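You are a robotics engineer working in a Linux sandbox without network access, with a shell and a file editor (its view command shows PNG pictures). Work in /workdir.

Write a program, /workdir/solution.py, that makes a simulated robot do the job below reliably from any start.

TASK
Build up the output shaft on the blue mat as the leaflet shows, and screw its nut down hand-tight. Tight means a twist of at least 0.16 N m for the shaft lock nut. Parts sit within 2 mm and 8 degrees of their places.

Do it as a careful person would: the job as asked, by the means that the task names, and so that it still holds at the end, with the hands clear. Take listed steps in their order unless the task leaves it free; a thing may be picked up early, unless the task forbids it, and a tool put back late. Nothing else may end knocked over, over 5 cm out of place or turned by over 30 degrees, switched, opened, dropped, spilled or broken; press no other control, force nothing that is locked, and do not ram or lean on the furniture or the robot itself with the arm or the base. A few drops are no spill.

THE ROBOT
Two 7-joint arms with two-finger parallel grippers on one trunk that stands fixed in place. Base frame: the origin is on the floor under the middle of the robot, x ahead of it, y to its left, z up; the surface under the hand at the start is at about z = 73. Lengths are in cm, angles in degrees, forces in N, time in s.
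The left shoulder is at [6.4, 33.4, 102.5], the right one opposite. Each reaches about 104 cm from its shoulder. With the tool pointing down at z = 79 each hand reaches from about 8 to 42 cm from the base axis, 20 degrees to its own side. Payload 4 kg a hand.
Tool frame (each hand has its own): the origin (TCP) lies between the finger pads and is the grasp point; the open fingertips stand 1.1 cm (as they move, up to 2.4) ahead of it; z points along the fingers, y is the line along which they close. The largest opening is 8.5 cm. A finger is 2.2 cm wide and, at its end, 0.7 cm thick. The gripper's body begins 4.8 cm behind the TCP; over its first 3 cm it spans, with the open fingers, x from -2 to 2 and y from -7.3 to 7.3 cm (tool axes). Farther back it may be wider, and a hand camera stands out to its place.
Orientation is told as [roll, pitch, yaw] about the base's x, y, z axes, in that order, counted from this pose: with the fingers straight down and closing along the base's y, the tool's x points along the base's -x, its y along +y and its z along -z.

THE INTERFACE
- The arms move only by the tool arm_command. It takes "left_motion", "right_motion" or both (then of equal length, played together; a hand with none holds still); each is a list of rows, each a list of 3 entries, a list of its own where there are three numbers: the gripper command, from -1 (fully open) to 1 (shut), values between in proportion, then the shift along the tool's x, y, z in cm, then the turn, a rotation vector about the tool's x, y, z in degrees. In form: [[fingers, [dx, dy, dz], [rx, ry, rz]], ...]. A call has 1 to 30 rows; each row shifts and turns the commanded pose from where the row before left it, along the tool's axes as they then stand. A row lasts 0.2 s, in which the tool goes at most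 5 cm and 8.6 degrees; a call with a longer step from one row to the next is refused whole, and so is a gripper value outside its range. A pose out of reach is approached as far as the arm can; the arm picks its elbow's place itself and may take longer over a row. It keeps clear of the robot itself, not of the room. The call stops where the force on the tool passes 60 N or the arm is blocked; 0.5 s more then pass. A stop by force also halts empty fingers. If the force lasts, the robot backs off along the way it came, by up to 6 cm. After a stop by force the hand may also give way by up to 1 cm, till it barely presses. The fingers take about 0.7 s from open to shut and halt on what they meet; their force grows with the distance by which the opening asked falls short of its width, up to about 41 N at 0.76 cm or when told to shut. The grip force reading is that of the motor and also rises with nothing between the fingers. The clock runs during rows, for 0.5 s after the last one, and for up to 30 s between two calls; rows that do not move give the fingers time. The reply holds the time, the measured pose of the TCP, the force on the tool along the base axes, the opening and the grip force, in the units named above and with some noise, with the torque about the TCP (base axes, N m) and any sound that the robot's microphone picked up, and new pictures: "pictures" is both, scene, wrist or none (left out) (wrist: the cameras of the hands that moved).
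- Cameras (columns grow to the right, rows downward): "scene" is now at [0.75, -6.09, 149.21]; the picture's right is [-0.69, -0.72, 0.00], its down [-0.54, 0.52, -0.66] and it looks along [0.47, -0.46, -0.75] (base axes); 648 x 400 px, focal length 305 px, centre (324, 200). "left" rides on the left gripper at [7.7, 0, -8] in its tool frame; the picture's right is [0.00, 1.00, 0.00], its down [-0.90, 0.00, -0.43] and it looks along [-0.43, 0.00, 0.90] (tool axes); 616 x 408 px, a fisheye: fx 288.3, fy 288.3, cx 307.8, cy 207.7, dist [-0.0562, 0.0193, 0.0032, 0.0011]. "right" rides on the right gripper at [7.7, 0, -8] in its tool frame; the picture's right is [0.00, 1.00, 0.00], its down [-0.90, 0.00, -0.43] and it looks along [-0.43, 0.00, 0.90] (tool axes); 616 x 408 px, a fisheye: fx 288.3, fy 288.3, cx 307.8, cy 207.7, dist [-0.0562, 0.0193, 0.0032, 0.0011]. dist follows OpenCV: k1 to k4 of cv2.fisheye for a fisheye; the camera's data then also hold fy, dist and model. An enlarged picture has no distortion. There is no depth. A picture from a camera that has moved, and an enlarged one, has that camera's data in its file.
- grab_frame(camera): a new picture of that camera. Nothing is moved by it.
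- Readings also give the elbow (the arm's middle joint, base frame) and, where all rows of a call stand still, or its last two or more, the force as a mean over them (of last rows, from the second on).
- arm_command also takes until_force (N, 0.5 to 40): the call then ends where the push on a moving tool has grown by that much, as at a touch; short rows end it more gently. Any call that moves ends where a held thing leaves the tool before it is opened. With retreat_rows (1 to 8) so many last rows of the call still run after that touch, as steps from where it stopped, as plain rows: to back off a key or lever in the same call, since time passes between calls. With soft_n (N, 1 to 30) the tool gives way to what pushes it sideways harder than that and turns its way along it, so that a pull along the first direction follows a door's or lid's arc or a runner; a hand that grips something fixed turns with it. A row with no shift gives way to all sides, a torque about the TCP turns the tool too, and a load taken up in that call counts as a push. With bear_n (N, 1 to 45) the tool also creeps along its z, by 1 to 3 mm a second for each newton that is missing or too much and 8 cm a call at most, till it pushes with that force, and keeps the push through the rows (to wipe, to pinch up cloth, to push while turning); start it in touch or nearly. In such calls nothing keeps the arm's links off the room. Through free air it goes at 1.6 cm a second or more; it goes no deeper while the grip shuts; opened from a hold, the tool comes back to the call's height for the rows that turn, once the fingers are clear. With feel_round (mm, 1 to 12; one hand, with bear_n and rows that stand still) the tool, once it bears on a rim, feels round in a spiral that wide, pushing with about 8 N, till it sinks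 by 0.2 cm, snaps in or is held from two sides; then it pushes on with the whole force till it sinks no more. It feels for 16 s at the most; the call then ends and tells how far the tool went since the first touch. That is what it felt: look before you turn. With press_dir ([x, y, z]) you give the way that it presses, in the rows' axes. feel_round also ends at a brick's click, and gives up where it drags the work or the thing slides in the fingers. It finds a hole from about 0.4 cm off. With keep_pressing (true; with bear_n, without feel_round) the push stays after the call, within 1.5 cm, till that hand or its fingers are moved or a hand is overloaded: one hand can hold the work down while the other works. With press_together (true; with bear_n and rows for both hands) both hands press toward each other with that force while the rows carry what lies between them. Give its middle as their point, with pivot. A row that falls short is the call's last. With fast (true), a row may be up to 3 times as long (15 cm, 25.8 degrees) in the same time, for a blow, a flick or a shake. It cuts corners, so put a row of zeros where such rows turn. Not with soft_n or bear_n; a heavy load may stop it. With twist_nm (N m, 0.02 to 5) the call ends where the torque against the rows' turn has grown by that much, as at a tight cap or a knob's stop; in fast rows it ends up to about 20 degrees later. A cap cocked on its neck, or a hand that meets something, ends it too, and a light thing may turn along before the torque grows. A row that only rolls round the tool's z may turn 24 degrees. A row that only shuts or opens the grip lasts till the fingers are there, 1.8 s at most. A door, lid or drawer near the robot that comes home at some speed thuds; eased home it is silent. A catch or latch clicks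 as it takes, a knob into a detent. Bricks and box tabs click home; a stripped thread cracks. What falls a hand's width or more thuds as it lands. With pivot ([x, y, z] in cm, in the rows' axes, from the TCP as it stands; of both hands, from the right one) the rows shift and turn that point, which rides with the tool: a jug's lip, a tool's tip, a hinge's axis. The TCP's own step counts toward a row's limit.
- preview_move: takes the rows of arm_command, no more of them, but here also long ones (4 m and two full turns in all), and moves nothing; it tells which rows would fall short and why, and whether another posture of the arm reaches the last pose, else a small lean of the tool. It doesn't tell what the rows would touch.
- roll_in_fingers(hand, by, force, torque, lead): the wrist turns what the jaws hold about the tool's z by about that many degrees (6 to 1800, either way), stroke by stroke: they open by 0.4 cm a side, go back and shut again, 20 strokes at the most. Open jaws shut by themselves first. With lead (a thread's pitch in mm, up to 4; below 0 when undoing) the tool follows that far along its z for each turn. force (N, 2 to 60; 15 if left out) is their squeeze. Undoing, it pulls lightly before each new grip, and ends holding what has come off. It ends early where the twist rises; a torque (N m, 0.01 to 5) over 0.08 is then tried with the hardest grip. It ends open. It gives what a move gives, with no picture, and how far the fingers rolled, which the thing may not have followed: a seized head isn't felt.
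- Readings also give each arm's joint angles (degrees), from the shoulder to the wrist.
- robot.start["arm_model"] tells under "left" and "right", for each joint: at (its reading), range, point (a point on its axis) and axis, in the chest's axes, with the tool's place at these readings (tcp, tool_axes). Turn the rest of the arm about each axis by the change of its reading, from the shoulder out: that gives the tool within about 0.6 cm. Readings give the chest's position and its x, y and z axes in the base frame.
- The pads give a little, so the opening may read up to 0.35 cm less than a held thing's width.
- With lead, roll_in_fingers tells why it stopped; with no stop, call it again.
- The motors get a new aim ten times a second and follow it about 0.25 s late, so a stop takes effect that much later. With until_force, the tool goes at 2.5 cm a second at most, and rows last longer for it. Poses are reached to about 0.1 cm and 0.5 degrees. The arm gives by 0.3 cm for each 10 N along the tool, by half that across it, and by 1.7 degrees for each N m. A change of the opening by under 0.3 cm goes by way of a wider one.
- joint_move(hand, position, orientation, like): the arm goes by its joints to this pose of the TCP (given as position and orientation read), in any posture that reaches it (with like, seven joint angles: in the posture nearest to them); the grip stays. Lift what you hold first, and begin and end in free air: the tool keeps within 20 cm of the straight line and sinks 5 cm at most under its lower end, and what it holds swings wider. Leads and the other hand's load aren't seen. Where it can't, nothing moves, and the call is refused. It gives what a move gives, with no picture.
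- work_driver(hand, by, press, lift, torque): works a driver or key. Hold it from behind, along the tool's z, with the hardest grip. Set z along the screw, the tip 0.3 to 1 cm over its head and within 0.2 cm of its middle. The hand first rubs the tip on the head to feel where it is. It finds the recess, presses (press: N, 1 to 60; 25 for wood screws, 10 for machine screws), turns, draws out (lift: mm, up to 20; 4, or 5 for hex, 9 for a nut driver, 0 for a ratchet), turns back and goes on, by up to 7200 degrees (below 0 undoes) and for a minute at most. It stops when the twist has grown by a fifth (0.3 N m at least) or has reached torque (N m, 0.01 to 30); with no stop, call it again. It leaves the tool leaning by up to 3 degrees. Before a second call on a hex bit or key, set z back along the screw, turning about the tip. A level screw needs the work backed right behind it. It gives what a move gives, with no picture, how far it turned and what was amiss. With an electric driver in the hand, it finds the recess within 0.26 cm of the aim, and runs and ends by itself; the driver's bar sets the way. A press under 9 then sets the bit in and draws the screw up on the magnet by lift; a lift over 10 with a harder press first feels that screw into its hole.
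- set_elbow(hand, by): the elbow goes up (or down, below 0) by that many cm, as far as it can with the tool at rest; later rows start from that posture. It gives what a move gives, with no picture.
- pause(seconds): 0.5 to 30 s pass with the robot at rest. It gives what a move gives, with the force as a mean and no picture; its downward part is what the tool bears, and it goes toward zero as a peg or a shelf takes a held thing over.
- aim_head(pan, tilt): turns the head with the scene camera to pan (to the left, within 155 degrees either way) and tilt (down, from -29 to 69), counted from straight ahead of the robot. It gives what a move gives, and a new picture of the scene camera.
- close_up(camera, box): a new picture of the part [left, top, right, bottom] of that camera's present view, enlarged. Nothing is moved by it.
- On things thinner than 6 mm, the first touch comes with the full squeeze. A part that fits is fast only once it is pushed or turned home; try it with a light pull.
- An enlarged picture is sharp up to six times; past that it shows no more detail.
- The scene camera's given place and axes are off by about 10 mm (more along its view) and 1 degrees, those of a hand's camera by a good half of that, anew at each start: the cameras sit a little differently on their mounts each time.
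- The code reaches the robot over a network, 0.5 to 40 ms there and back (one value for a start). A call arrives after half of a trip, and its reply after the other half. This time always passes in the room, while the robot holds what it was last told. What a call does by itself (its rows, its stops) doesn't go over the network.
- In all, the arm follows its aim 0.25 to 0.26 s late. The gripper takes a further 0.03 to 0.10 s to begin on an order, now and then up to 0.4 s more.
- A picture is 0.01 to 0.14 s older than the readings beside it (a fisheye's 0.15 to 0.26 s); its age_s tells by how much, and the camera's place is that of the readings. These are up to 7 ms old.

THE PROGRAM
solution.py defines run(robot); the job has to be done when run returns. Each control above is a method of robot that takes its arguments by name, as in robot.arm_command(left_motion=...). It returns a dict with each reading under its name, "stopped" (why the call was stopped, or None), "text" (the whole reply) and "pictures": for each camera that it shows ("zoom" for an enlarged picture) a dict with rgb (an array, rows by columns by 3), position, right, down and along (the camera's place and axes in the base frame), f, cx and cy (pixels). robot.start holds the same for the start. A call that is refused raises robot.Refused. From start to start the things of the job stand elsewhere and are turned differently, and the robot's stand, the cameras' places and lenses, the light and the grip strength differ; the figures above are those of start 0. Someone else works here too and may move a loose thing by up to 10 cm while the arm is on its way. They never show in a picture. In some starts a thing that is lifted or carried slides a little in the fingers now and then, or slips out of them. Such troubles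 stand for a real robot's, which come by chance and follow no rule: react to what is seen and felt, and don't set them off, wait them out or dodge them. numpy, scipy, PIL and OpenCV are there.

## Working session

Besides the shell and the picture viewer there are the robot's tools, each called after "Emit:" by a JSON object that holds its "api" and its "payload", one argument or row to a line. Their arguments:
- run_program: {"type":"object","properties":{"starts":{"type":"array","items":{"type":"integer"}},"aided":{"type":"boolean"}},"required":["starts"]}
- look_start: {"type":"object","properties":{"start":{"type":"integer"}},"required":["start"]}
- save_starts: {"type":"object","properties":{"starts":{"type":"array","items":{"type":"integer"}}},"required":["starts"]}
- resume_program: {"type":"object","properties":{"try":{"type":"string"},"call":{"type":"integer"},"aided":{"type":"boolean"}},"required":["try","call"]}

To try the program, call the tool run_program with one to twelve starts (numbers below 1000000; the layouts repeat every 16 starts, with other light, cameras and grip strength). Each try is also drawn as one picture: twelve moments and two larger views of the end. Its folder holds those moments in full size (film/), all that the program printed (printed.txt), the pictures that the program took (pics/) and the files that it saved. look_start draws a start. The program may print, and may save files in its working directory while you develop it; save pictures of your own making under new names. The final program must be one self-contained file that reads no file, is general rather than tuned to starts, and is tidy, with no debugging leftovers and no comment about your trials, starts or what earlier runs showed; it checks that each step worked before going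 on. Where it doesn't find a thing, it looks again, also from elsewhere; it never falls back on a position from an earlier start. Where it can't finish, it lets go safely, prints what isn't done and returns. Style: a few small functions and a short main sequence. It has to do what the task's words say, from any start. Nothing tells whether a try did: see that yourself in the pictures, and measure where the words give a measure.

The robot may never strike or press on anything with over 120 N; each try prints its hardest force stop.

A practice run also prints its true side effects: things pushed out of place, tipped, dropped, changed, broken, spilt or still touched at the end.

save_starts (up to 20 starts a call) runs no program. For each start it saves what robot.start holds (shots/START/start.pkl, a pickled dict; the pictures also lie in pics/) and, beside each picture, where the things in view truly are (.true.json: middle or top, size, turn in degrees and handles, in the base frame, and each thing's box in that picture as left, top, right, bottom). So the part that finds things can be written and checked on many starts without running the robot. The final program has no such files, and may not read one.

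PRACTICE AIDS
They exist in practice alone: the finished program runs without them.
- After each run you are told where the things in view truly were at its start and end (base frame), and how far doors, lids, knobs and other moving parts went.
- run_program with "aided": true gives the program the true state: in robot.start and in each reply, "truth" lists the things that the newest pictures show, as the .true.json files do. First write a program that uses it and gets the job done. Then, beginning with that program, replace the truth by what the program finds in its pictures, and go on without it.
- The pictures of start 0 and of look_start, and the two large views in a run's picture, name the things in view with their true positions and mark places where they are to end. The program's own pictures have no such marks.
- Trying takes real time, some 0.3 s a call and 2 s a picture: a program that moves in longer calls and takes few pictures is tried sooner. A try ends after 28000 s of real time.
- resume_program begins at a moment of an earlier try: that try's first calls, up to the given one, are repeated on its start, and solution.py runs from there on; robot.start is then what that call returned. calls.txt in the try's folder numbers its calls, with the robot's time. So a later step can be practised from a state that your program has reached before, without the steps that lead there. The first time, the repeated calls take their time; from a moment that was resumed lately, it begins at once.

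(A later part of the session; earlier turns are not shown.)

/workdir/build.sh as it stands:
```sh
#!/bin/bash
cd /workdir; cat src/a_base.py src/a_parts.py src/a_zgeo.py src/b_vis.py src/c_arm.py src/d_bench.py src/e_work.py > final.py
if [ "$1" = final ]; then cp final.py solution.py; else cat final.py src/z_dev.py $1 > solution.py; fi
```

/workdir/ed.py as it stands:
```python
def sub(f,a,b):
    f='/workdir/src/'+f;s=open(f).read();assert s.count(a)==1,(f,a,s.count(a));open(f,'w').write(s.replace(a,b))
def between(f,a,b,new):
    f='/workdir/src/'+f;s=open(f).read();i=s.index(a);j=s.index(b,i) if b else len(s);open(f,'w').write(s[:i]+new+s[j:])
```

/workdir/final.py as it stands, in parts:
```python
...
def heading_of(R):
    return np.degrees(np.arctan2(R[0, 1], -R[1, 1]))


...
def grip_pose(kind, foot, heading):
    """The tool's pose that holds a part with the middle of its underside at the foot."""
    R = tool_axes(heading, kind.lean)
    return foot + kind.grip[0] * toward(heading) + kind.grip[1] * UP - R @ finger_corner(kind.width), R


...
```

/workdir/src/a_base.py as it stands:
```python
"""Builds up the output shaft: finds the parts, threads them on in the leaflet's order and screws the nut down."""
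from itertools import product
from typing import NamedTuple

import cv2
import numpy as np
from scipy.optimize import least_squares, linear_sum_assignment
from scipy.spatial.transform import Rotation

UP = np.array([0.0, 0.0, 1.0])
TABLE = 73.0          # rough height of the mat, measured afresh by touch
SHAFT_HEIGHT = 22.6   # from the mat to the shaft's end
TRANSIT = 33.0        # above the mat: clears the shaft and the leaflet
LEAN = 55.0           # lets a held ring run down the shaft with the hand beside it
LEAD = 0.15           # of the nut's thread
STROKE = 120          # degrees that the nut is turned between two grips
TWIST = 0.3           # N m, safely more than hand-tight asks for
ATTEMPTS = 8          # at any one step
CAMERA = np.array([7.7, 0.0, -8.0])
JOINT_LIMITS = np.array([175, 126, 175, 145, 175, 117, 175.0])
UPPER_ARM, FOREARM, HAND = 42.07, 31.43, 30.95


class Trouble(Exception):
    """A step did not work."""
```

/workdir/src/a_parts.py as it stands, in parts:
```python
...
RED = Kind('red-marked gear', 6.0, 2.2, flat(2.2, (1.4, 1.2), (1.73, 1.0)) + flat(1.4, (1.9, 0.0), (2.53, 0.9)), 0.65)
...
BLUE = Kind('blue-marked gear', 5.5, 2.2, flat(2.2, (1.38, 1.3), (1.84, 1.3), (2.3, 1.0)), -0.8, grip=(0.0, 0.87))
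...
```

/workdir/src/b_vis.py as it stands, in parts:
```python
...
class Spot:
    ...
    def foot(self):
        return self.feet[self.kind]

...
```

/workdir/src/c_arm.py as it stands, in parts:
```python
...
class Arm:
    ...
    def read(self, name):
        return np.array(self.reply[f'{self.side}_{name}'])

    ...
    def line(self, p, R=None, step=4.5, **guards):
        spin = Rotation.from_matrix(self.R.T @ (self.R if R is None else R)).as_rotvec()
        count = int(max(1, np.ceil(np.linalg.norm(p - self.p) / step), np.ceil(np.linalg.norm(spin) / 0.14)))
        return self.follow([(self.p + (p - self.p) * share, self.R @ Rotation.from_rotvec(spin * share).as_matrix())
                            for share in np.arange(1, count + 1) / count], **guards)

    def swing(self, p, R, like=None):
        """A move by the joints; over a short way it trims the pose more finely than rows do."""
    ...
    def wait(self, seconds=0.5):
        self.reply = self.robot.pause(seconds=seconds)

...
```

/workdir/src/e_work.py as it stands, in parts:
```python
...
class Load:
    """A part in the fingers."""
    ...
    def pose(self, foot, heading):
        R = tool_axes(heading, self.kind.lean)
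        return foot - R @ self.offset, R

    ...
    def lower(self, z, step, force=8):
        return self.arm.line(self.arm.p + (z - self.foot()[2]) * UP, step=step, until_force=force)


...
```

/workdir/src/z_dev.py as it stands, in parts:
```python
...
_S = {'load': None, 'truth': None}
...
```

```bash
cd /workdir && awk '/#150 /{f=1} f' runs/023_start8/printed.txt | grep -v '^     ' | cut -c1-250 | head -32; echo; awk '/^PICK blue/{f=1} f' runs/023_start3/printed.txt | grep -v '^     ' | cut -c1-200 | sed -n '18,62p'
```

```text
   #150 299.7 arm_cr  p [68.29, -2.04, 100.78] F [-0.1, -0.2, 0.1] T [-0.01, -0.02, 0.0] gap 2.94 q [31, 34, -13, 93, 87, 38, -107]  
   #151 300.5 jointr  p [68.18, -2.02, 100.39] F [-0.4, 1.0, -0.2] T [0.03, 0.02, 0.04] gap 2.94 q [32, 35, -13, 94, 88, 38, -108]  
   #152 307.0 arm_cr {'until_force': 10} p [68.27, -2.01, 91.54] F [0.3, -0.4, -0.1] T [0.03, 0.02, 0.01] gap 2.94 q [33, 43, -10, 98, 104, 38, -128]  
   #153 313.1 arm_cr {'until_force': 10} p [68.38, -1.97, 84.69] F [-0.3, -0.5, 1.0] T [-0.02, -0.02, 0.03] gap 2.94 q [34, 51, -10, 99, 117, 42, -143] stopped in row 27 (right hand): the force on the tool changed by as much as was asked; the command
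   #154 313.8 arm_cr  p [68.33, -2.01, 85.58] F [0.2, 0.0, 0.0] T [-0.01, 0.0, -0.04] gap 2.94 q [34, 50, -10, 99, 114, 41, -140]  
FEEL red-marked gear 6.5 [0.   0.   7.22]
   #155 315.1 arm_cr  p [68.32, -2.01, 85.69] F [0.2, 0.2, -0.3] T [0.0, -0.03, -0.02] gap 7.5 q [34, 50, -10, 99, 114, 41, -139]  
   #156 315.8 arm_cr  p [68.58, -2.01, 84.97] F [0.3, 0.2, -0.2] T [-0.02, 0.0, 0.02] gap 7.5 q [34, 50, -10, 98, 114, 41, -139]  
   #157 317.5 arm_cr {'until_force': 6} p [68.52, -1.99, 82.42] F [0.8, -0.5, 0.1] T [0.02, 0.01, 0.01] gap 7.5 q [33, 54, -10, 98, 117, 42, -143]  
   #158 318.3 jointr  p [68.62, -2.03, 82.4] F [0.4, -0.2, 0.2] T [-0.01, 0.02, 0.01] gap 7.5 q [32, 54, -12, 98, 118, 44, -143]  
   #159 320.2 arm_cr  p [68.61, -2.02, 82.38] F [0.0, -1.1, -0.3] T [0.04, 0.0, -0.02] gap 6.01 q [32, 54, -12, 98, 118, 44, -143]  
   #160 326.7 arm_cr {'until_force': 20} p [68.66, -2.02, 96.99] F [0.4, 0.1, -2.0] T [-0.01, 0.06, -0.02] gap 6.01 q [30, 38, -14, 95, 94, 39, -115]  
   #161 328.0 arm_cr {'until_force': 20} p [68.61, -2.06, 98.92] F [-0.4, 0.4, -3.5] T [-0.03, 0.03, -0.02] gap 6.01 q [30, 36, -15, 94, 91, 39, -111]  
FREE [68.29 12.59 75.16] 15.000000000000002 [ 37.42  37.81 -15.29  75.83  70.69  35.78 -79.74]
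   #162 329.5 arm_cr  p [68.7, -2.05, 106.01] F [0.2, 0.1, -1.8] T [0.01, 0.01, 0.04] gap 6.01 q [28, 32, -18, 88, 78, 42, -94]  
   #163 331.2 jointr  p [68.27, 12.66, 106.0] F [1.0, -0.4, -2.6] T [0.04, 0.02, -0.02] gap 6.01 q [38, 38, -14, 75, 70, 35, -80]  
   #164 333.6 arm_cr  p [68.32, 12.58, 80.19] F [-0.8, -0.8, -2.1] T [-0.01, -0.02, 0.0] gap 6.01 q [44, 60, -4, 85, 120, 32, -140]  
   #165 337.8 arm_cr {'until_force': 4} p [68.36, 12.65, 76.41] F [0.7, 0.6, -0.4] T [-0.06, -0.05, 0.03] gap 6.01 q [43, 64, -4, 84, 125, 34, -144] stopped in row 18 (right hand): the force on the tool changed by as much as was asked; the commanded 
  LOWERED [-0.27 14.9   1.25]
   #166 338.9 arm_cr  p [68.36, 12.65, 76.4] F [-0.3, -0.3, -0.1] T [0.0, -0.01, -0.02] gap 7.58 q [43, 64, -4, 84, 125, 34, -144]  
   #167 340.9 arm_cr  p [68.5, 12.6, 105.93] F [0.2, -0.2, -0.6] T [0.02, -0.02, -0.02] gap 7.53 q [38, 38, -14, 75, 69, 35, -79]  
   #168 344.8 jointr  p [63.7, -2.04, 109.58] F [-0.2, -0.7, -0.1] T [-0.01, 0.0, -0.02] gap 7.53 q [31, 44, 0, 33, 7, 93, -30]  
   #169 345.9 arm_cr  p [63.7, -2.03, 109.58] F [-0.6, -0.5, 0.0] T [0.01, 0.01, -0.02] gap 8.54 q [31, 44, 0, 33, 7, 93, -30]  
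   #185 355.2 jointr  p [63.66, -26.05, 109.67] F [-1.2, 0.0, -0.6] T [0.02, -0.01, 0.01] gap 8.54 q [7, 29, -1, 60, 2, 79, -8]  
   #198 364.9 jointr  p [40.0, -55.02, 115.04] F [0.7, 0.2, 0.3] T [-0.03, 0.02, 0.0] gap 8.54 q [-32, 12, 2, 73, -1, 94, 4]  
   #199 365.6 arm_cl  p [39.98, 54.99, 115.02] F [0.7, -0.2, -0.2] T [-0.02, 0.03, -0.01] gap 8.52 q [-31, 12, 3, 73, -1, 94, 4]  
   #200 370.9 jointl  p [63.4, -1.79, 107.86] F [0.1, 0.3, 0.1] T [0.03, -0.03, 0.01] gap 8.52 q [8, 36, -4, 75, -58, 61, 96]  
   #201 371.6 arm_cl  p [63.43, -1.75, 107.88] F [-0.3, -0.1, 0.1] T [0.02, 0.01, -0.02] gap 8.52 q [8, 36, -4, 75, -58, 61, 96]  
  END (np.float32(114.6004), array([69.44, -2.43, 95.62]))
  FIT (array([-0.14,  0.31, -0.15, -0.14, -0.07, -0.01]), array([69.53, -2.  , 95.62]), array([0.]))
   #206 374.9 arm_cl  p [75.19, 0.44, 107.86] F [0.0, -0.2, 0.3] T [-0.02, -0.02, 0.02] gap 8.52 q [7, 54, 1, 39, -55, 75, 83]  
  END (np.float32(39.844643), array([69.83, -1.91, 95.62]))

   #261 419.4 jointr  p [47.99, -49.71, 98.97] F [0.1, 0.5, -2.0] T [0.01, -0.01, 0.02] gap 5.49 q [27, 41, 32, 89, 32, 77, -122]  
   #262 424.8 arm_cr {'until_force': 8} p [47.95, -49.83, 87.51] F [0.6, 0.7, 0.6] T [0.01, -0.04, 0.02] gap 5.42 q [26, 52, 31, 94, 29, 65, -130]  
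  LOWERED [-0.03 -0.15 11.59]
   #263 426.0 arm_cr {'until_force': 8} p [47.96, -49.86, 87.46] F [0.5, 0.2, 0.2] T [-0.03, -0.01, -0.07] gap 5.42 q [26, 52, 31, 94, 29, 65, -130] stopped in row 4 (right hand): the force on the too
  LOWERED [-0.03 -0.19 11.54]
   #264 443.1 arm_cr {'bear_n': 10} p [47.94, -49.81, 87.4] F [2.9, -2.4, 5.6] T [-0.09, -0.05, -0.05] gap 5.42 q [27, 53, 32, 94, 28, 65, -129]  
   #265 444.3 arm_cr {'until_force': 8} p [47.95, -49.8, 87.39] F [1.6, -2.2, 0.0] T [-0.05, -0.05, 0.04] gap 5.42 q [28, 53, 33, 94, 28, 64, -129] stopped in row 3 (right hand): the force on the tool
  LOWERED [-0.02 -0.13 11.47]
   #266 461.4 arm_cr {'bear_n': 10} p [47.91, -49.84, 87.36] F [2.6, -0.1, 3.9] T [-0.05, -0.01, -0.01] gap 5.42 q [28, 53, 34, 94, 26, 64, -128]  
   #267 462.6 arm_cr {'until_force': 8} p [47.91, -49.85, 87.37] F [1.6, 0.3, -0.2] T [0.02, -0.04, 0.0] gap 5.42 q [28, 53, 34, 94, 26, 64, -128] stopped in row 3 (right hand): the force on the tool 
  LOWERED [-0.06 -0.16 11.45]
   #268 479.7 arm_cr {'bear_n': 10} p [47.94, -49.86, 87.34] F [1.8, 3.3, 6.6] T [-0.03, -0.03, 0.02] gap 5.39 q [28, 54, 36, 93, 25, 64, -127]  
   #269 481.0 arm_cr {'until_force': 8} p [47.91, -49.84, 87.34] F [2.5, 0.7, 1.6] T [-0.02, -0.03, 0.05] gap 5.39 q [29, 54, 36, 94, 25, 63, -127] stopped in row 4 (right hand): the force on the tool
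  LOWERED [-0.06 -0.16 11.42]
   #270 497.9 arm_cr {'bear_n': 10} p [47.91, -49.82, 87.33] F [4.8, -0.1, 6.0] T [-0.05, -0.17, 0.07] gap 5.39 q [30, 54, 37, 94, 24, 63, -126]  
   #271 499.2 arm_cr {'until_force': 8} p [47.91, -49.84, 87.33] F [0.9, -0.1, 0.4] T [-0.01, -0.01, -0.02] gap 5.39 q [30, 54, 37, 94, 24, 63, -126] stopped in row 4 (right hand): the force on the to
  LOWERED [-0.06 -0.17 11.41]
the blue-marked gear does not go down to its seat
   #272 500.3 arm_cr  p [47.92, -49.84, 87.33] F [-0.2, 0.3, 0.7] T [-0.01, 0.03, 0.04] gap 6.76 q [30, 54, 37, 94, 24, 63, -126]  
   #273 501.8 arm_cr  p [47.73, -49.91, 105.96] F [0.0, 0.1, 0.2] T [-0.02, -0.01, 0.02] gap 6.76 q [33, 37, 43, 85, 29, 82, -112]  
   #274 513.8 jointr  p [46.68, -51.42, 105.98] F [0.1, 0.4, -0.3] T [0.02, -0.02, 0.02] gap 6.76 q [-88, 27, -42, 103, -43, 64, 112]  
   #275 515.2 arm_cr  p [46.71, -51.43, 100.89] F [-0.6, -0.1, -0.4] T [0.02, 0.01, 0.05] gap 2.9 q [-87, 32, -41, 108, -43, 57, 118]  
   #276 516.0 jointr  p [46.69, -51.44, 100.31] F [0.2, -0.5, -0.1] T [-0.02, -0.01, -0.04] gap 2.9 q [-87, 32, -41, 108, -43, 56, 119]  
   #277 522.5 arm_cr {'until_force': 10} p [46.62, -51.43, 91.45] F [-0.3, -0.2, 0.8] T [-0.02, 0.01, 0.03] gap 2.9 q [-85, 44, -39, 113, -44, 44, 129]  
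   #278 525.4 arm_cr {'until_force': 10} p [46.67, -51.4, 88.99] F [-1.2, -0.2, 0.8] T [-0.02, 0.04, 0.03] gap 2.9 q [-85, 47, -39, 113, -44, 41, 132] stopped in row 12 (right hand): the force on the 
   #279 526.1 arm_cr  p [46.54, -51.42, 89.99] F [-0.3, -0.6, 0.4] T [-0.02, 0.02, -0.02] gap 2.9 q [-85, 46, -39, 113, -44, 42, 131]  
FEEL blue-marked gear 10.3 [ 0.    0.   11.55]
   #280 527.4 arm_cr  p [46.58, -51.46, 89.98] F [-0.8, 0.3, 1.1] T [0.01, 0.03, 0.05] gap 7.01 q [-85, 46, -39, 113, -44, 42, 130]  
   #281 528.1 arm_cr  p [46.9, -51.19, 90.02] F [0.3, -0.1, 0.4] T [-0.02, -0.01, -0.04] gap 7.01 q [-85, 46, -40, 113, -44, 42, 131]  
   #282 529.8 arm_cr {'until_force': 6} p [46.9, -51.19, 87.55] F [0.4, 0.7, 0.3] T [0.0, -0.03, -0.03] gap 7.01 q [-85, 50, -40, 114, -44, 38, 134]  
   #283 530.6 jointr  p [46.92, -51.22, 87.45] F [-0.1, 0.2, -0.2] T [-0.01, -0.01, -0.03] gap 7.01 q [-84, 50, -39, 114, -44, 39, 133]  
   #284 532.2 arm_cr  p [46.94, -51.22, 87.44] F [-0.7, -0.3, 0.3] T [0.01, 0.01, -0.01] gap 5.43 q [-84, 50, -39, 114, -44, 39, 133]  
   #285 537.7 arm_cr {'until_force': 20} p [46.87, -51.28, 99.63] F [0.7, 0.0, -1.4] T [0.0, 0.02, 0.0] gap 5.43 q [-87, 34, -41, 108, -43, 54, 119]  
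FREE [ 36.46 -61.38  75.89] 45.0 [-96.96  32.98 -35.06  90.1  -33.21  84.03 118.39]
   #286 539.2 arm_cr  p [46.92, -51.31, 105.81] F [0.0, 1.6, -2.0] T [0.0, -0.01, -0.03] gap 5.43 q [-88, 27, -42, 103, -43, 63, 112]  
   #287 541.2 jointr  p [36.4, -61.38, 105.94] F [0.0, 0.9, -2.6] T [-0.02, 0.06, -0.01] gap 5.43 q [-97, 34, -34, 89, -33, 84, 119]  
   #288 543.5 arm_cr  p [36.36, -61.46, 80.93] F [-0.2, -0.5, -1.1] T [-0.02, 0.04, -0.02] gap 5.43 q [-93, 59, -29, 99, -28, 57, 138]  
   #289 548.3 arm_cr {'until_force': 4} p [36.5, -61.46, 76.12] F [0.0, 0.0, -1.3] T [0.01, -0.01, 0.01] gap 5.43 q [-93, 66, -28, 97, -27, 53, 140] stopped in row 22 (right hand): the force on the to
  LOWERED [-10.48 -10.18   0.23]
   #290 549.5 arm_cr  p [36.51, -61.32, 76.13] F [0.6, -0.5, -0.6] T [0.0, -0.03, 0.01] gap 7.0 q [-93, 65, -28, 98, -27, 53, 141]  
   #291 551.5 arm_cr  p [36.56, -61.18, 105.9] F [-0.1, -0.4, -1.0] T [-0.01, 0.0, 0.03] gap 7.0 q [-97, 34, -36, 90, -32, 83, 118]  
   #292 559.7 jointr  p [43.53, -46.41, 109.48] F [-0.2, 0.0, 0.1] T [0.01, 0.0, 0.03] gap 7.0 q [-18, 4, -3, 94, 6, 71, -31]  
   #293 560.8 arm_cr  p [43.52, -46.41, 109.53] F [0.2, 0.3, 0.1] T [0.02, 0.02, 0.01] gap 8.53 q [-18, 4, -3, 94, 6, 71, -31]  
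SURVEY 9 of 9 
PICK blue-marked gear [ 37.09 -60.85  72.98] right 30 [-117.   32.  -57.  102.  -31.   66.  108.] clear 2.2
```

```bash
cd /workdir && sed -n '136,139p' runs/023_start8/calls.txt | cut -c1-120; grep -n "" runs/023_start3/calls.txt | sed -n '262,264p;552,554p' | cut -c1-120; cat > src/zz_jam.py <<'EOF'
def run(robot):
    arm=Arm(robot,'right');arm.gap=0
    red=arm.p[0]>60
    kind=RED if red else BLUE
    axis=np.array([69.5,-2.0,73]) if red else np.array([47.72,-50.55,73])
    z0=7.23 if red else 11.54;seat=6.5 if red else 10.3
    L=Load(arm,kind,arm.p+(grip_pose(kind,np.zeros(3),heading_of(arm.R))[0]*-1))
    print('foot',L.foot()-axis);h0=heading_of(arm.R)
    def trial(dh,dx=0,dy=0,force=8,step=.2):
        arm.line(arm.p+(73+z0+.6-L.foot()[2])*UP,step=.5)
        arm.line(*L.pose(axis+[dx,dy,z0+.6],h0+dh));arm.swing(arm.p,arm.R);arm.wait(.6);F=arm.read('wrist_force')
        L.lower(73+seat-.5,step,force)
        print('dh',dh,'d',dx,dy,'force',force,'F before',F,'->',(L.foot()-axis).round(2),'SEATED' if L.foot()[2]<73+seat+.15 else '',flush=True)
    for dh in (0,0,4,8,12,16,20,0,-4,-8): trial(dh)
    for dx,dy in ((.1,0),(-.1,0),(0,.1),(0,-.1)): trial(0,dx,dy)
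    for f in (15,15,25,25): trial(0,force=f)
EOF
./build.sh src/zz_jam.py
```

```text
136 214.4 s arm_command
137 215.2 s arm_command
138 217.2 s arm_command
139 234.3 s arm_command
262:262 424.8 s arm_command
263:263 426.0 s arm_command
264:264 443.1 s arm_command
552:552 1030.9 s arm_command
553:553 1034.5 s arm_command
554:554 1035.8 s arm_command
```

Emit:
{"api": "resume_program", "payload": {
  "try": "023_start8",
  "call": 138
}}

```text
start 8: the program crashed; ended at 224 s after 5 calls; force stops 0; side effects: os gear red is still touched; picture: runs/024_start8/film.png
truly, at the start (base frame, cm): shaft bearing cone middle [66.0, 18.8, 73.8], turned -116.0 degrees; bronze thrust ring middle [69.2, -31.3, 73.4], turned -74.0 degrees; needle cage middle [53.7, 26.4, 74.1], turned 69.0 degrees; red-marked gear middle [58.6, 1.2, 74.1], turned -156.0 degrees; brass synchro ring middle [56.9, -22.8, 73.4], turned 56.0 degrees; dark synchro hub middle [58.3, 18.3, 73.8], turned -133.0 degrees; grooved shift sleeve middle [67.6, -15.9, 73.8], turned 166.0 degrees; needle cage middle [76.1, -26.9, 74.1], turned -132.0 degrees; brass synchro ring middle [75.0, 27.1, 73.4], turned -111.0 degrees; blue-marked gear middle [56.0, -12.3, 74.1], turned 49.0 degrees; wide black distance ring middle [73.2, 17.6, 73.4], turned 96.0 degrees; green-marked gear middle [66.0, -24.3, 73.7], turned 3.0 degrees; bright distance collar middle [76.5, -35.2, 73.5], turned -159.0 degrees; yellow-marked gear middle [56.0, 9.4, 73.7], turned 2.0 degrees; white-marked gear middle [63.9, 27.9, 73.7], turned 98.0 degrees; shaft bearing cone middle [75.8, -14.1, 73.8], turned 154.0 degrees
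truly, at the end (base frame, cm): shaft bearing cone middle [69.5, -2.0, 77.8], turned -138.0 degrees; bronze thrust ring middle [69.2, -31.3, 73.4], turned -74.0 degrees; needle cage middle [69.6, -2.0, 80.6], turned 31.0 degrees; red-marked gear middle [69.6, -2.0, 80.6], turned -161.0 degrees; brass synchro ring middle [56.9, -22.8, 73.4], turned 56.0 degrees; dark synchro hub middle [58.3, 18.3, 73.8], turned -133.0 degrees; grooved shift sleeve middle [67.6, -15.9, 73.8], turned 166.0 degrees; needle cage middle [76.1, -26.9, 74.1], turned -132.0 degrees; brass synchro ring middle [75.0, 27.1, 73.4], turned -111.0 degrees; blue-marked gear middle [56.0, -12.3, 74.1], turned 49.0 degrees; wide black distance ring middle [73.2, 17.6, 73.4], turned 96.0 degrees; green-marked gear middle [66.0, -24.3, 73.7], turned 3.0 degrees; bright distance collar middle [76.5, -35.2, 73.5], turned -159.0 degrees; yellow-marked gear middle [56.0, 9.4, 73.7], turned 2.0 degrees; white-marked gear middle [63.9, 27.9, 73.7], turned 98.0 degrees; shaft bearing cone middle [75.8, -14.1, 73.8], turned 154.0 degrees
foot [-0.03 -0.05  7.2 ]
Traceback (most recent call last):
  File "solution.py", line 1185, in run
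    for dh in (0,0,4,8,12,16,20,0,-4,-8): trial(dh)
                                          ~~~~~^^^^
  File "solution.py", line 1183, in trial
    L.lower(73+seat-.5,step,force)
    ~~~~~~~^^^^^^^^^^^^^^^^^^^^^^^
  File "solution.py", line 1143, in g
    r = f(*a, **k); fn(r, *a, **k); return r
                    ~~^^^^^^^^^^^^
  File "solution.py", line 1158, in <lambda>
    _after(Load, 'lower', lambda r, l, *a, **k: print('  LOWERED', l.foot() - _S['b'].base))
                                                                              ~~^^^^^
KeyError: 'b'
```

Emit:
{"api": "resume_program", "payload": {
  "try": "023_start3",
  "call": 263
}}

```text
start 3: the program crashed; ended at 433 s after 5 calls; force stops 0; side effects: os gear blue is still touched; picture: runs/025_start3/film.png
truly, at the start (base frame, cm): shaft bearing cone middle [62.1, -33.7, 73.8], turned -163.0 degrees; bronze thrust ring middle [23.1, -69.6, 73.4], turned -175.0 degrees; needle cage middle [60.2, -19.7, 74.1], turned 8.0 degrees; red-marked gear middle [57.3, -41.1, 74.1], turned 133.0 degrees; brass synchro ring middle [26.2, -55.6, 73.4], turned -7.0 degrees; dark synchro hub middle [52.4, -25.3, 73.8], turned 161.0 degrees; grooved shift sleeve middle [38.2, -57.6, 73.8], turned 115.0 degrees; needle cage middle [37.2, -70.8, 74.1], turned -164.0 degrees; brass synchro ring middle [75.2, -34.0, 73.4], turned -171.0 degrees; blue-marked gear middle [36.8, -44.0, 74.1], turned 21.0 degrees; wide black distance ring middle [68.6, -38.7, 73.4], turned 50.0 degrees; green-marked gear middle [32.2, -65.3, 73.7], turned -6.0 degrees; bright distance collar middle [40.4, -81.1, 73.5], turned 125.0 degrees; yellow-marked gear middle [45.8, -39.2, 73.7], turned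 -42.0 degrees; white-marked gear middle [67.8, -26.6, 73.7], turned 5.0 degrees; shaft bearing cone middle [45.1, -64.2, 73.8], turned 96.0 degrees
truly, at the end (base frame, cm): shaft bearing cone middle [47.7, -50.5, 77.8], turned 161.0 degrees; bronze thrust ring middle [23.1, -69.6, 73.4], turned -175.0 degrees; needle cage middle [47.7, -50.5, 80.6], turned -32.0 degrees; red-marked gear middle [47.7, -50.5, 80.6], turned 118.0 degrees; brass synchro ring middle [47.8, -50.6, 81.3], turned 25.0 degrees; dark synchro hub middle [47.8, -50.6, 82.5], turned 105.0 degrees; grooved shift sleeve middle [47.8, -50.6, 82.5], turned 125.0 degrees; needle cage middle [47.7, -50.5, 84.4], turned -145.0 degrees; brass synchro ring middle [47.7, -50.5, 83.7], turned 94.0 degrees; blue-marked gear middle [47.8, -50.5, 84.4], turned 33.0 degrees; wide black distance ring middle [68.6, -38.7, 73.4], turned 50.0 degrees; green-marked gear middle [32.2, -65.3, 73.7], turned -6.0 degrees; yellow-marked gear middle [45.8, -39.2, 73.7], turned -42.0 degrees; white-marked gear middle [67.8, -26.6, 73.7], turned 5.0 degrees; shaft bearing cone middle [45.1, -64.2, 73.8], turned 96.0 degrees; shaft lock nut middle [63.0, -47.7, 73.6], turned -13.0 degrees
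foot [-0.12 -0.27 11.54]
Traceback (most recent call last):
  File "solution.py", line 1185, in run
    for dh in (0,0,4,8,12,16,20,0,-4,-8): trial(dh)
                                          ~~~~~^^^^
  File "solution.py", line 1183, in trial
    L.lower(73+seat-.5,step,force)
    ~~~~~~~^^^^^^^^^^^^^^^^^^^^^^^
  File "solution.py", line 1143, in g
    r = f(*a, **k); fn(r, *a, **k); return r
                    ~~^^^^^^^^^^^^
  File "solution.py", line 1158, in <lambda>
    _after(Load, 'lower', lambda r, l, *a, **k: print('  LOWERED', l.foot() - _S['b'].base))
                                                                              ~~^^^^^
KeyError: 'b'
```

```bash
cd /workdir && python3 - <<'EOF'
from ed import *
sub('z_dev.py',"print('  LOWERED', l.foot() - _S['b'].base))","'b' in _S and print('  LOWERED', l.foot() - _S['b'].base))")
EOF
./build.sh src/zz_jam.py
```

```text
(no output)
```

Emit:
{"api": "resume_program", "payload": {
  "try": "023_start8",
  "call": 138
}}

```text
start 8: the program ran to its end; ended at 332 s after 90 calls; force stops 0; side effects: os gear red is still touched; picture: runs/026_start8/film.png
truly, at the start (base frame, cm): shaft bearing cone middle [66.0, 18.8, 73.8], turned -116.0 degrees; bronze thrust ring middle [69.2, -31.3, 73.4], turned -74.0 degrees; needle cage middle [53.7, 26.4, 74.1], turned 69.0 degrees; red-marked gear middle [58.6, 1.2, 74.1], turned -156.0 degrees; brass synchro ring middle [56.9, -22.8, 73.4], turned 56.0 degrees; dark synchro hub middle [58.3, 18.3, 73.8], turned -133.0 degrees; grooved shift sleeve middle [67.6, -15.9, 73.8], turned 166.0 degrees; needle cage middle [76.1, -26.9, 74.1], turned -132.0 degrees; brass synchro ring middle [75.0, 27.1, 73.4], turned -111.0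 degrees; blue-marked gear middle [56.0, -12.3, 74.1], turned 49.0 degrees; wide black distance ring middle [73.2, 17.6, 73.4], turned 96.0 degrees; green-marked gear middle [66.0, -24.3, 73.7], turned 3.0 degrees; bright distance collar middle [76.5, -35.2, 73.5], turned -159.0 degrees; yellow-marked gear middle [56.0, 9.4, 73.7], turned 2.0 degrees; white-marked gear middle [63.9, 27.9, 73.7], turned 98.0 degrees; shaft bearing cone middle [75.8, -14.1, 73.8], turned 154.0 degrees
truly, at the end (base frame, cm): shaft bearing cone middle [69.5, -2.0, 77.8], turned -138.0 degrees; bronze thrust ring middle [69.2, -31.3, 73.4], turned -74.0 degrees; needle cage middle [69.5, -2.0, 80.6], turned 23.0 degrees; red-marked gear middle [69.5, -1.9, 80.6], turned -160.0 degrees; brass synchro ring middle [56.9, -22.8, 73.4], turned 56.0 degrees; dark synchro hub middle [58.3, 18.3, 73.8], turned -133.0 degrees; grooved shift sleeve middle [67.6, -15.9, 73.8], turned 166.0 degrees; needle cage middle [76.1, -26.9, 74.1], turned -132.0 degrees; brass synchro ring middle [75.0, 27.1, 73.4], turned -111.0 degrees; blue-marked gear middle [56.0, -12.3, 74.1], turned 49.0 degrees; wide black distance ring middle [73.2, 17.6, 73.4], turned 96.0 degrees; green-marked gear middle [66.0, -24.3, 73.7], turned 3.0 degrees; bright distance collar middle [76.5, -35.2, 73.5], turned -159.0 degrees; yellow-marked gear middle [56.0, 9.4, 73.7], turned 2.0 degrees; white-marked gear middle [63.9, 27.9, 73.7], turned 98.0 degrees; shaft bearing cone middle [75.8, -14.1, 73.8], turned 154.0 degrees
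foot [-0.03 -0.05  7.2 ]
dh 0 d 0 0 force 8 F before [ 0.9  0.9 -2.3] -> [ 0.12 -0.02  6.5 ] SEATED
dh 0 d 0 0 force 8 F before [ 0.3 -0.3 -1.8] -> [0.03 0.02 6.48] SEATED
dh 4 d 0 0 force 8 F before [ 0.7  1.5 -1.9] -> [ 0.04 -0.    6.47] SEATED
dh 8 d 0 0 force 8 F before [ 0.1  0.  -1.9] -> [0.03 0.04 6.49] SEATED
dh 12 d 0 0 force 8 F before [ 0.8 -0.7 -2.1] -> [0.01 0.04 6.48] SEATED
dh 16 d 0 0 force 8 F before [-0.4  0.4 -3. ] -> [-0.01  0.    6.49] SEATED
dh 20 d 0 0 force 8 F before [-0.2  0.5 -2.5] -> [0.06 0.05 7.25] 
dh 0 d 0 0 force 8 F before [-0.2  0.2 -2.6] -> [-0.02  0.05  6.49] SEATED
dh -4 d 0 0 force 8 F before [-0.1 -0.1 -3.1] -> [0.06 0.02 6.5 ] SEATED
dh -8 d 0 0 force 8 F before [-1.1  0.8 -2.1] -> [0.03 0.04 6.48] SEATED
dh 0 d 0.1 0 force 8 F before [-0.7  0.4 -1.8] -> [0.13 0.03 6.49] SEATED
dh 0 d -0.1 0 force 8 F before [ 0.6  0.1 -2. ] -> [-0.02  0.06  6.49] SEATED
dh 0 d 0 0.1 force 8 F before [-1.1 -0.5 -3. ] -> [0.05 0.11 6.48] SEATED
dh 0 d 0 -0.1 force 8 F before [-0.4  0.1 -1.7] -> [ 0.12 -0.02  6.49] SEATED
dh 0 d 0 0 force 15 F before [-0.1  0.  -2.8] -> [0.05 0.05 6.5 ] SEATED
dh 0 d 0 0 force 15 F before [ 1.   0.9 -2.9] -> [0.03 0.04 6.49] SEATED
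dh 0 d 0 0 force 25 F before [ 0.1  0.6 -2.5] -> [0.11 0.03 6.49] SEATED
dh 0 d 0 0 force 25 F before [ 0.3 -0.3 -1.7] -> [0.07 0.03 6.5 ] SEATED
```

Emit:
{"api": "resume_program", "payload": {
  "try": "023_start3",
  "call": 263
}}

```text
start 3: the program ran to its end; ended at 532 s after 90 calls; force stops 0; side effects: os gear blue is still touched; picture: runs/027_start3/film.png
truly, at the start (base frame, cm): shaft bearing cone middle [62.1, -33.7, 73.8], turned -163.0 degrees; bronze thrust ring middle [23.1, -69.6, 73.4], turned -175.0 degrees; needle cage middle [60.2, -19.7, 74.1], turned 8.0 degrees; red-marked gear middle [57.3, -41.1, 74.1], turned 133.0 degrees; brass synchro ring middle [26.2, -55.6, 73.4], turned -7.0 degrees; dark synchro hub middle [52.4, -25.3, 73.8], turned 161.0 degrees; grooved shift sleeve middle [38.2, -57.6, 73.8], turned 115.0 degrees; needle cage middle [37.2, -70.8, 74.1], turned -164.0 degrees; brass synchro ring middle [75.2, -34.0, 73.4], turned -171.0 degrees; blue-marked gear middle [36.8, -44.0, 74.1], turned 21.0 degrees; wide black distance ring middle [68.6, -38.7, 73.4], turned 50.0 degrees; green-marked gear middle [32.2, -65.3, 73.7], turned -6.0 degrees; bright distance collar middle [40.4, -81.1, 73.5], turned 125.0 degrees; yellow-marked gear middle [45.8, -39.2, 73.7], turned -42.0 degrees; white-marked gear middle [67.8, -26.6, 73.7], turned 5.0 degrees; shaft bearing cone middle [45.1, -64.2, 73.8], turned 96.0 degrees
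truly, at the end (base frame, cm): shaft bearing cone middle [47.7, -50.5, 77.8], turned 161.0 degrees; bronze thrust ring middle [23.1, -69.6, 73.4], turned -175.0 degrees; red-marked gear middle [47.7, -50.5, 80.6], turned 118.0 degrees; brass synchro ring middle [47.8, -50.6, 81.3], turned 25.0 degrees; grooved shift sleeve middle [47.8, -50.6, 82.5], turned 125.0 degrees; needle cage middle [47.7, -50.6, 84.4], turned -144.0 degrees; brass synchro ring middle [47.7, -50.5, 83.7], turned 94.0 degrees; blue-marked gear middle [47.7, -50.5, 85.6], turned 35.0 degrees; wide black distance ring middle [68.6, -38.7, 73.4], turned 50.0 degrees; green-marked gear middle [32.2, -65.3, 73.7], turned -6.0 degrees; bright distance collar middle [40.4, -81.1, 73.5], turned 125.0 degrees; yellow-marked gear middle [45.8, -39.2, 73.7], turned -42.0 degrees; white-marked gear middle [67.8, -26.6, 73.7], turned 5.0 degrees; shaft bearing cone middle [45.1, -64.2, 73.8], turned 96.0 degrees; shaft lock nut middle [63.0, -47.7, 73.6], turned -13.0 degrees; output shaft leaflet middle [67.5, -63.4, 86.3], turned -134.0 degrees
foot [-0.12 -0.27 11.54]
dh 0 d 0 0 force 8 F before [-0.1 -2.5 -2.3] -> [ 0.01  0.03 10.31] SEATED
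dh 0 d 0 0 force 8 F before [ 0.  -0.7 -1.8] -> [ 0.04  0.07 11.48] 
dh 4 d 0 0 force 8 F before [-0.1  1.  -2.1] -> [-0.    0.06 11.48] 
dh 8 d 0 0 force 8 F before [ 0.   2.8 -2.2] -> [ 0.02  0.1  11.47] 
dh 12 d 0 0 force 8 F before [ 0.2  0.5 -1.9] -> [ 0.02  0.05 11.46] 
dh 16 d 0 0 force 8 F before [ 0.5  0.4 -1.9] -> [-0.02  0.05 11.47] 
dh 20 d 0 0 force 8 F before [-0.2  2.3 -1.8] -> [-0.02  0.02 11.49] 
dh 0 d 0 0 force 8 F before [-0.1  0.8 -0.8] -> [-0.03  0.04 11.59] 
dh -4 d 0 0 force 8 F before [ 0.1  0.5 -2. ] -> [ 0.   0.  11.5] 
dh -8 d 0 0 force 8 F before [ 2.8  2.8 -3. ] -> [-0.01  0.03 11.53] 
dh 0 d 0.1 0 force 8 F before [-0.7  0.9 -1.6] -> [ 0.03  0.02 10.26] SEATED
dh 0 d -0.1 0 force 8 F before [-0.3  0.7 -1.7] -> [-0.04  0.02 11.67] 
dh 0 d 0 0.1 force 8 F before [-0.6  0.4 -1.9] -> [ 0.01  0.06 11.65] 
dh 0 d 0 -0.1 force 8 F before [-0.8  0.2 -1.8] -> [ 0.01 -0.07 10.24] SEATED
dh 0 d 0 0 force 15 F before [ 0.5 -0.3 -1. ] -> [ 0.04  0.04 11.44] 
dh 0 d 0 0 force 15 F before [ 0.5  0.6 -1.7] -> [ 0.02  0.01 11.4 ] 
dh 0 d 0 0 force 25 F before [ 0.2 -0.2 -2.1] -> [ 0.02 -0.08 10.6 ] 
dh 0 d 0 0 force 25 F before [ 0.4  0.  -1.3] -> [-0.06 -0.04 10.6 ]
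```

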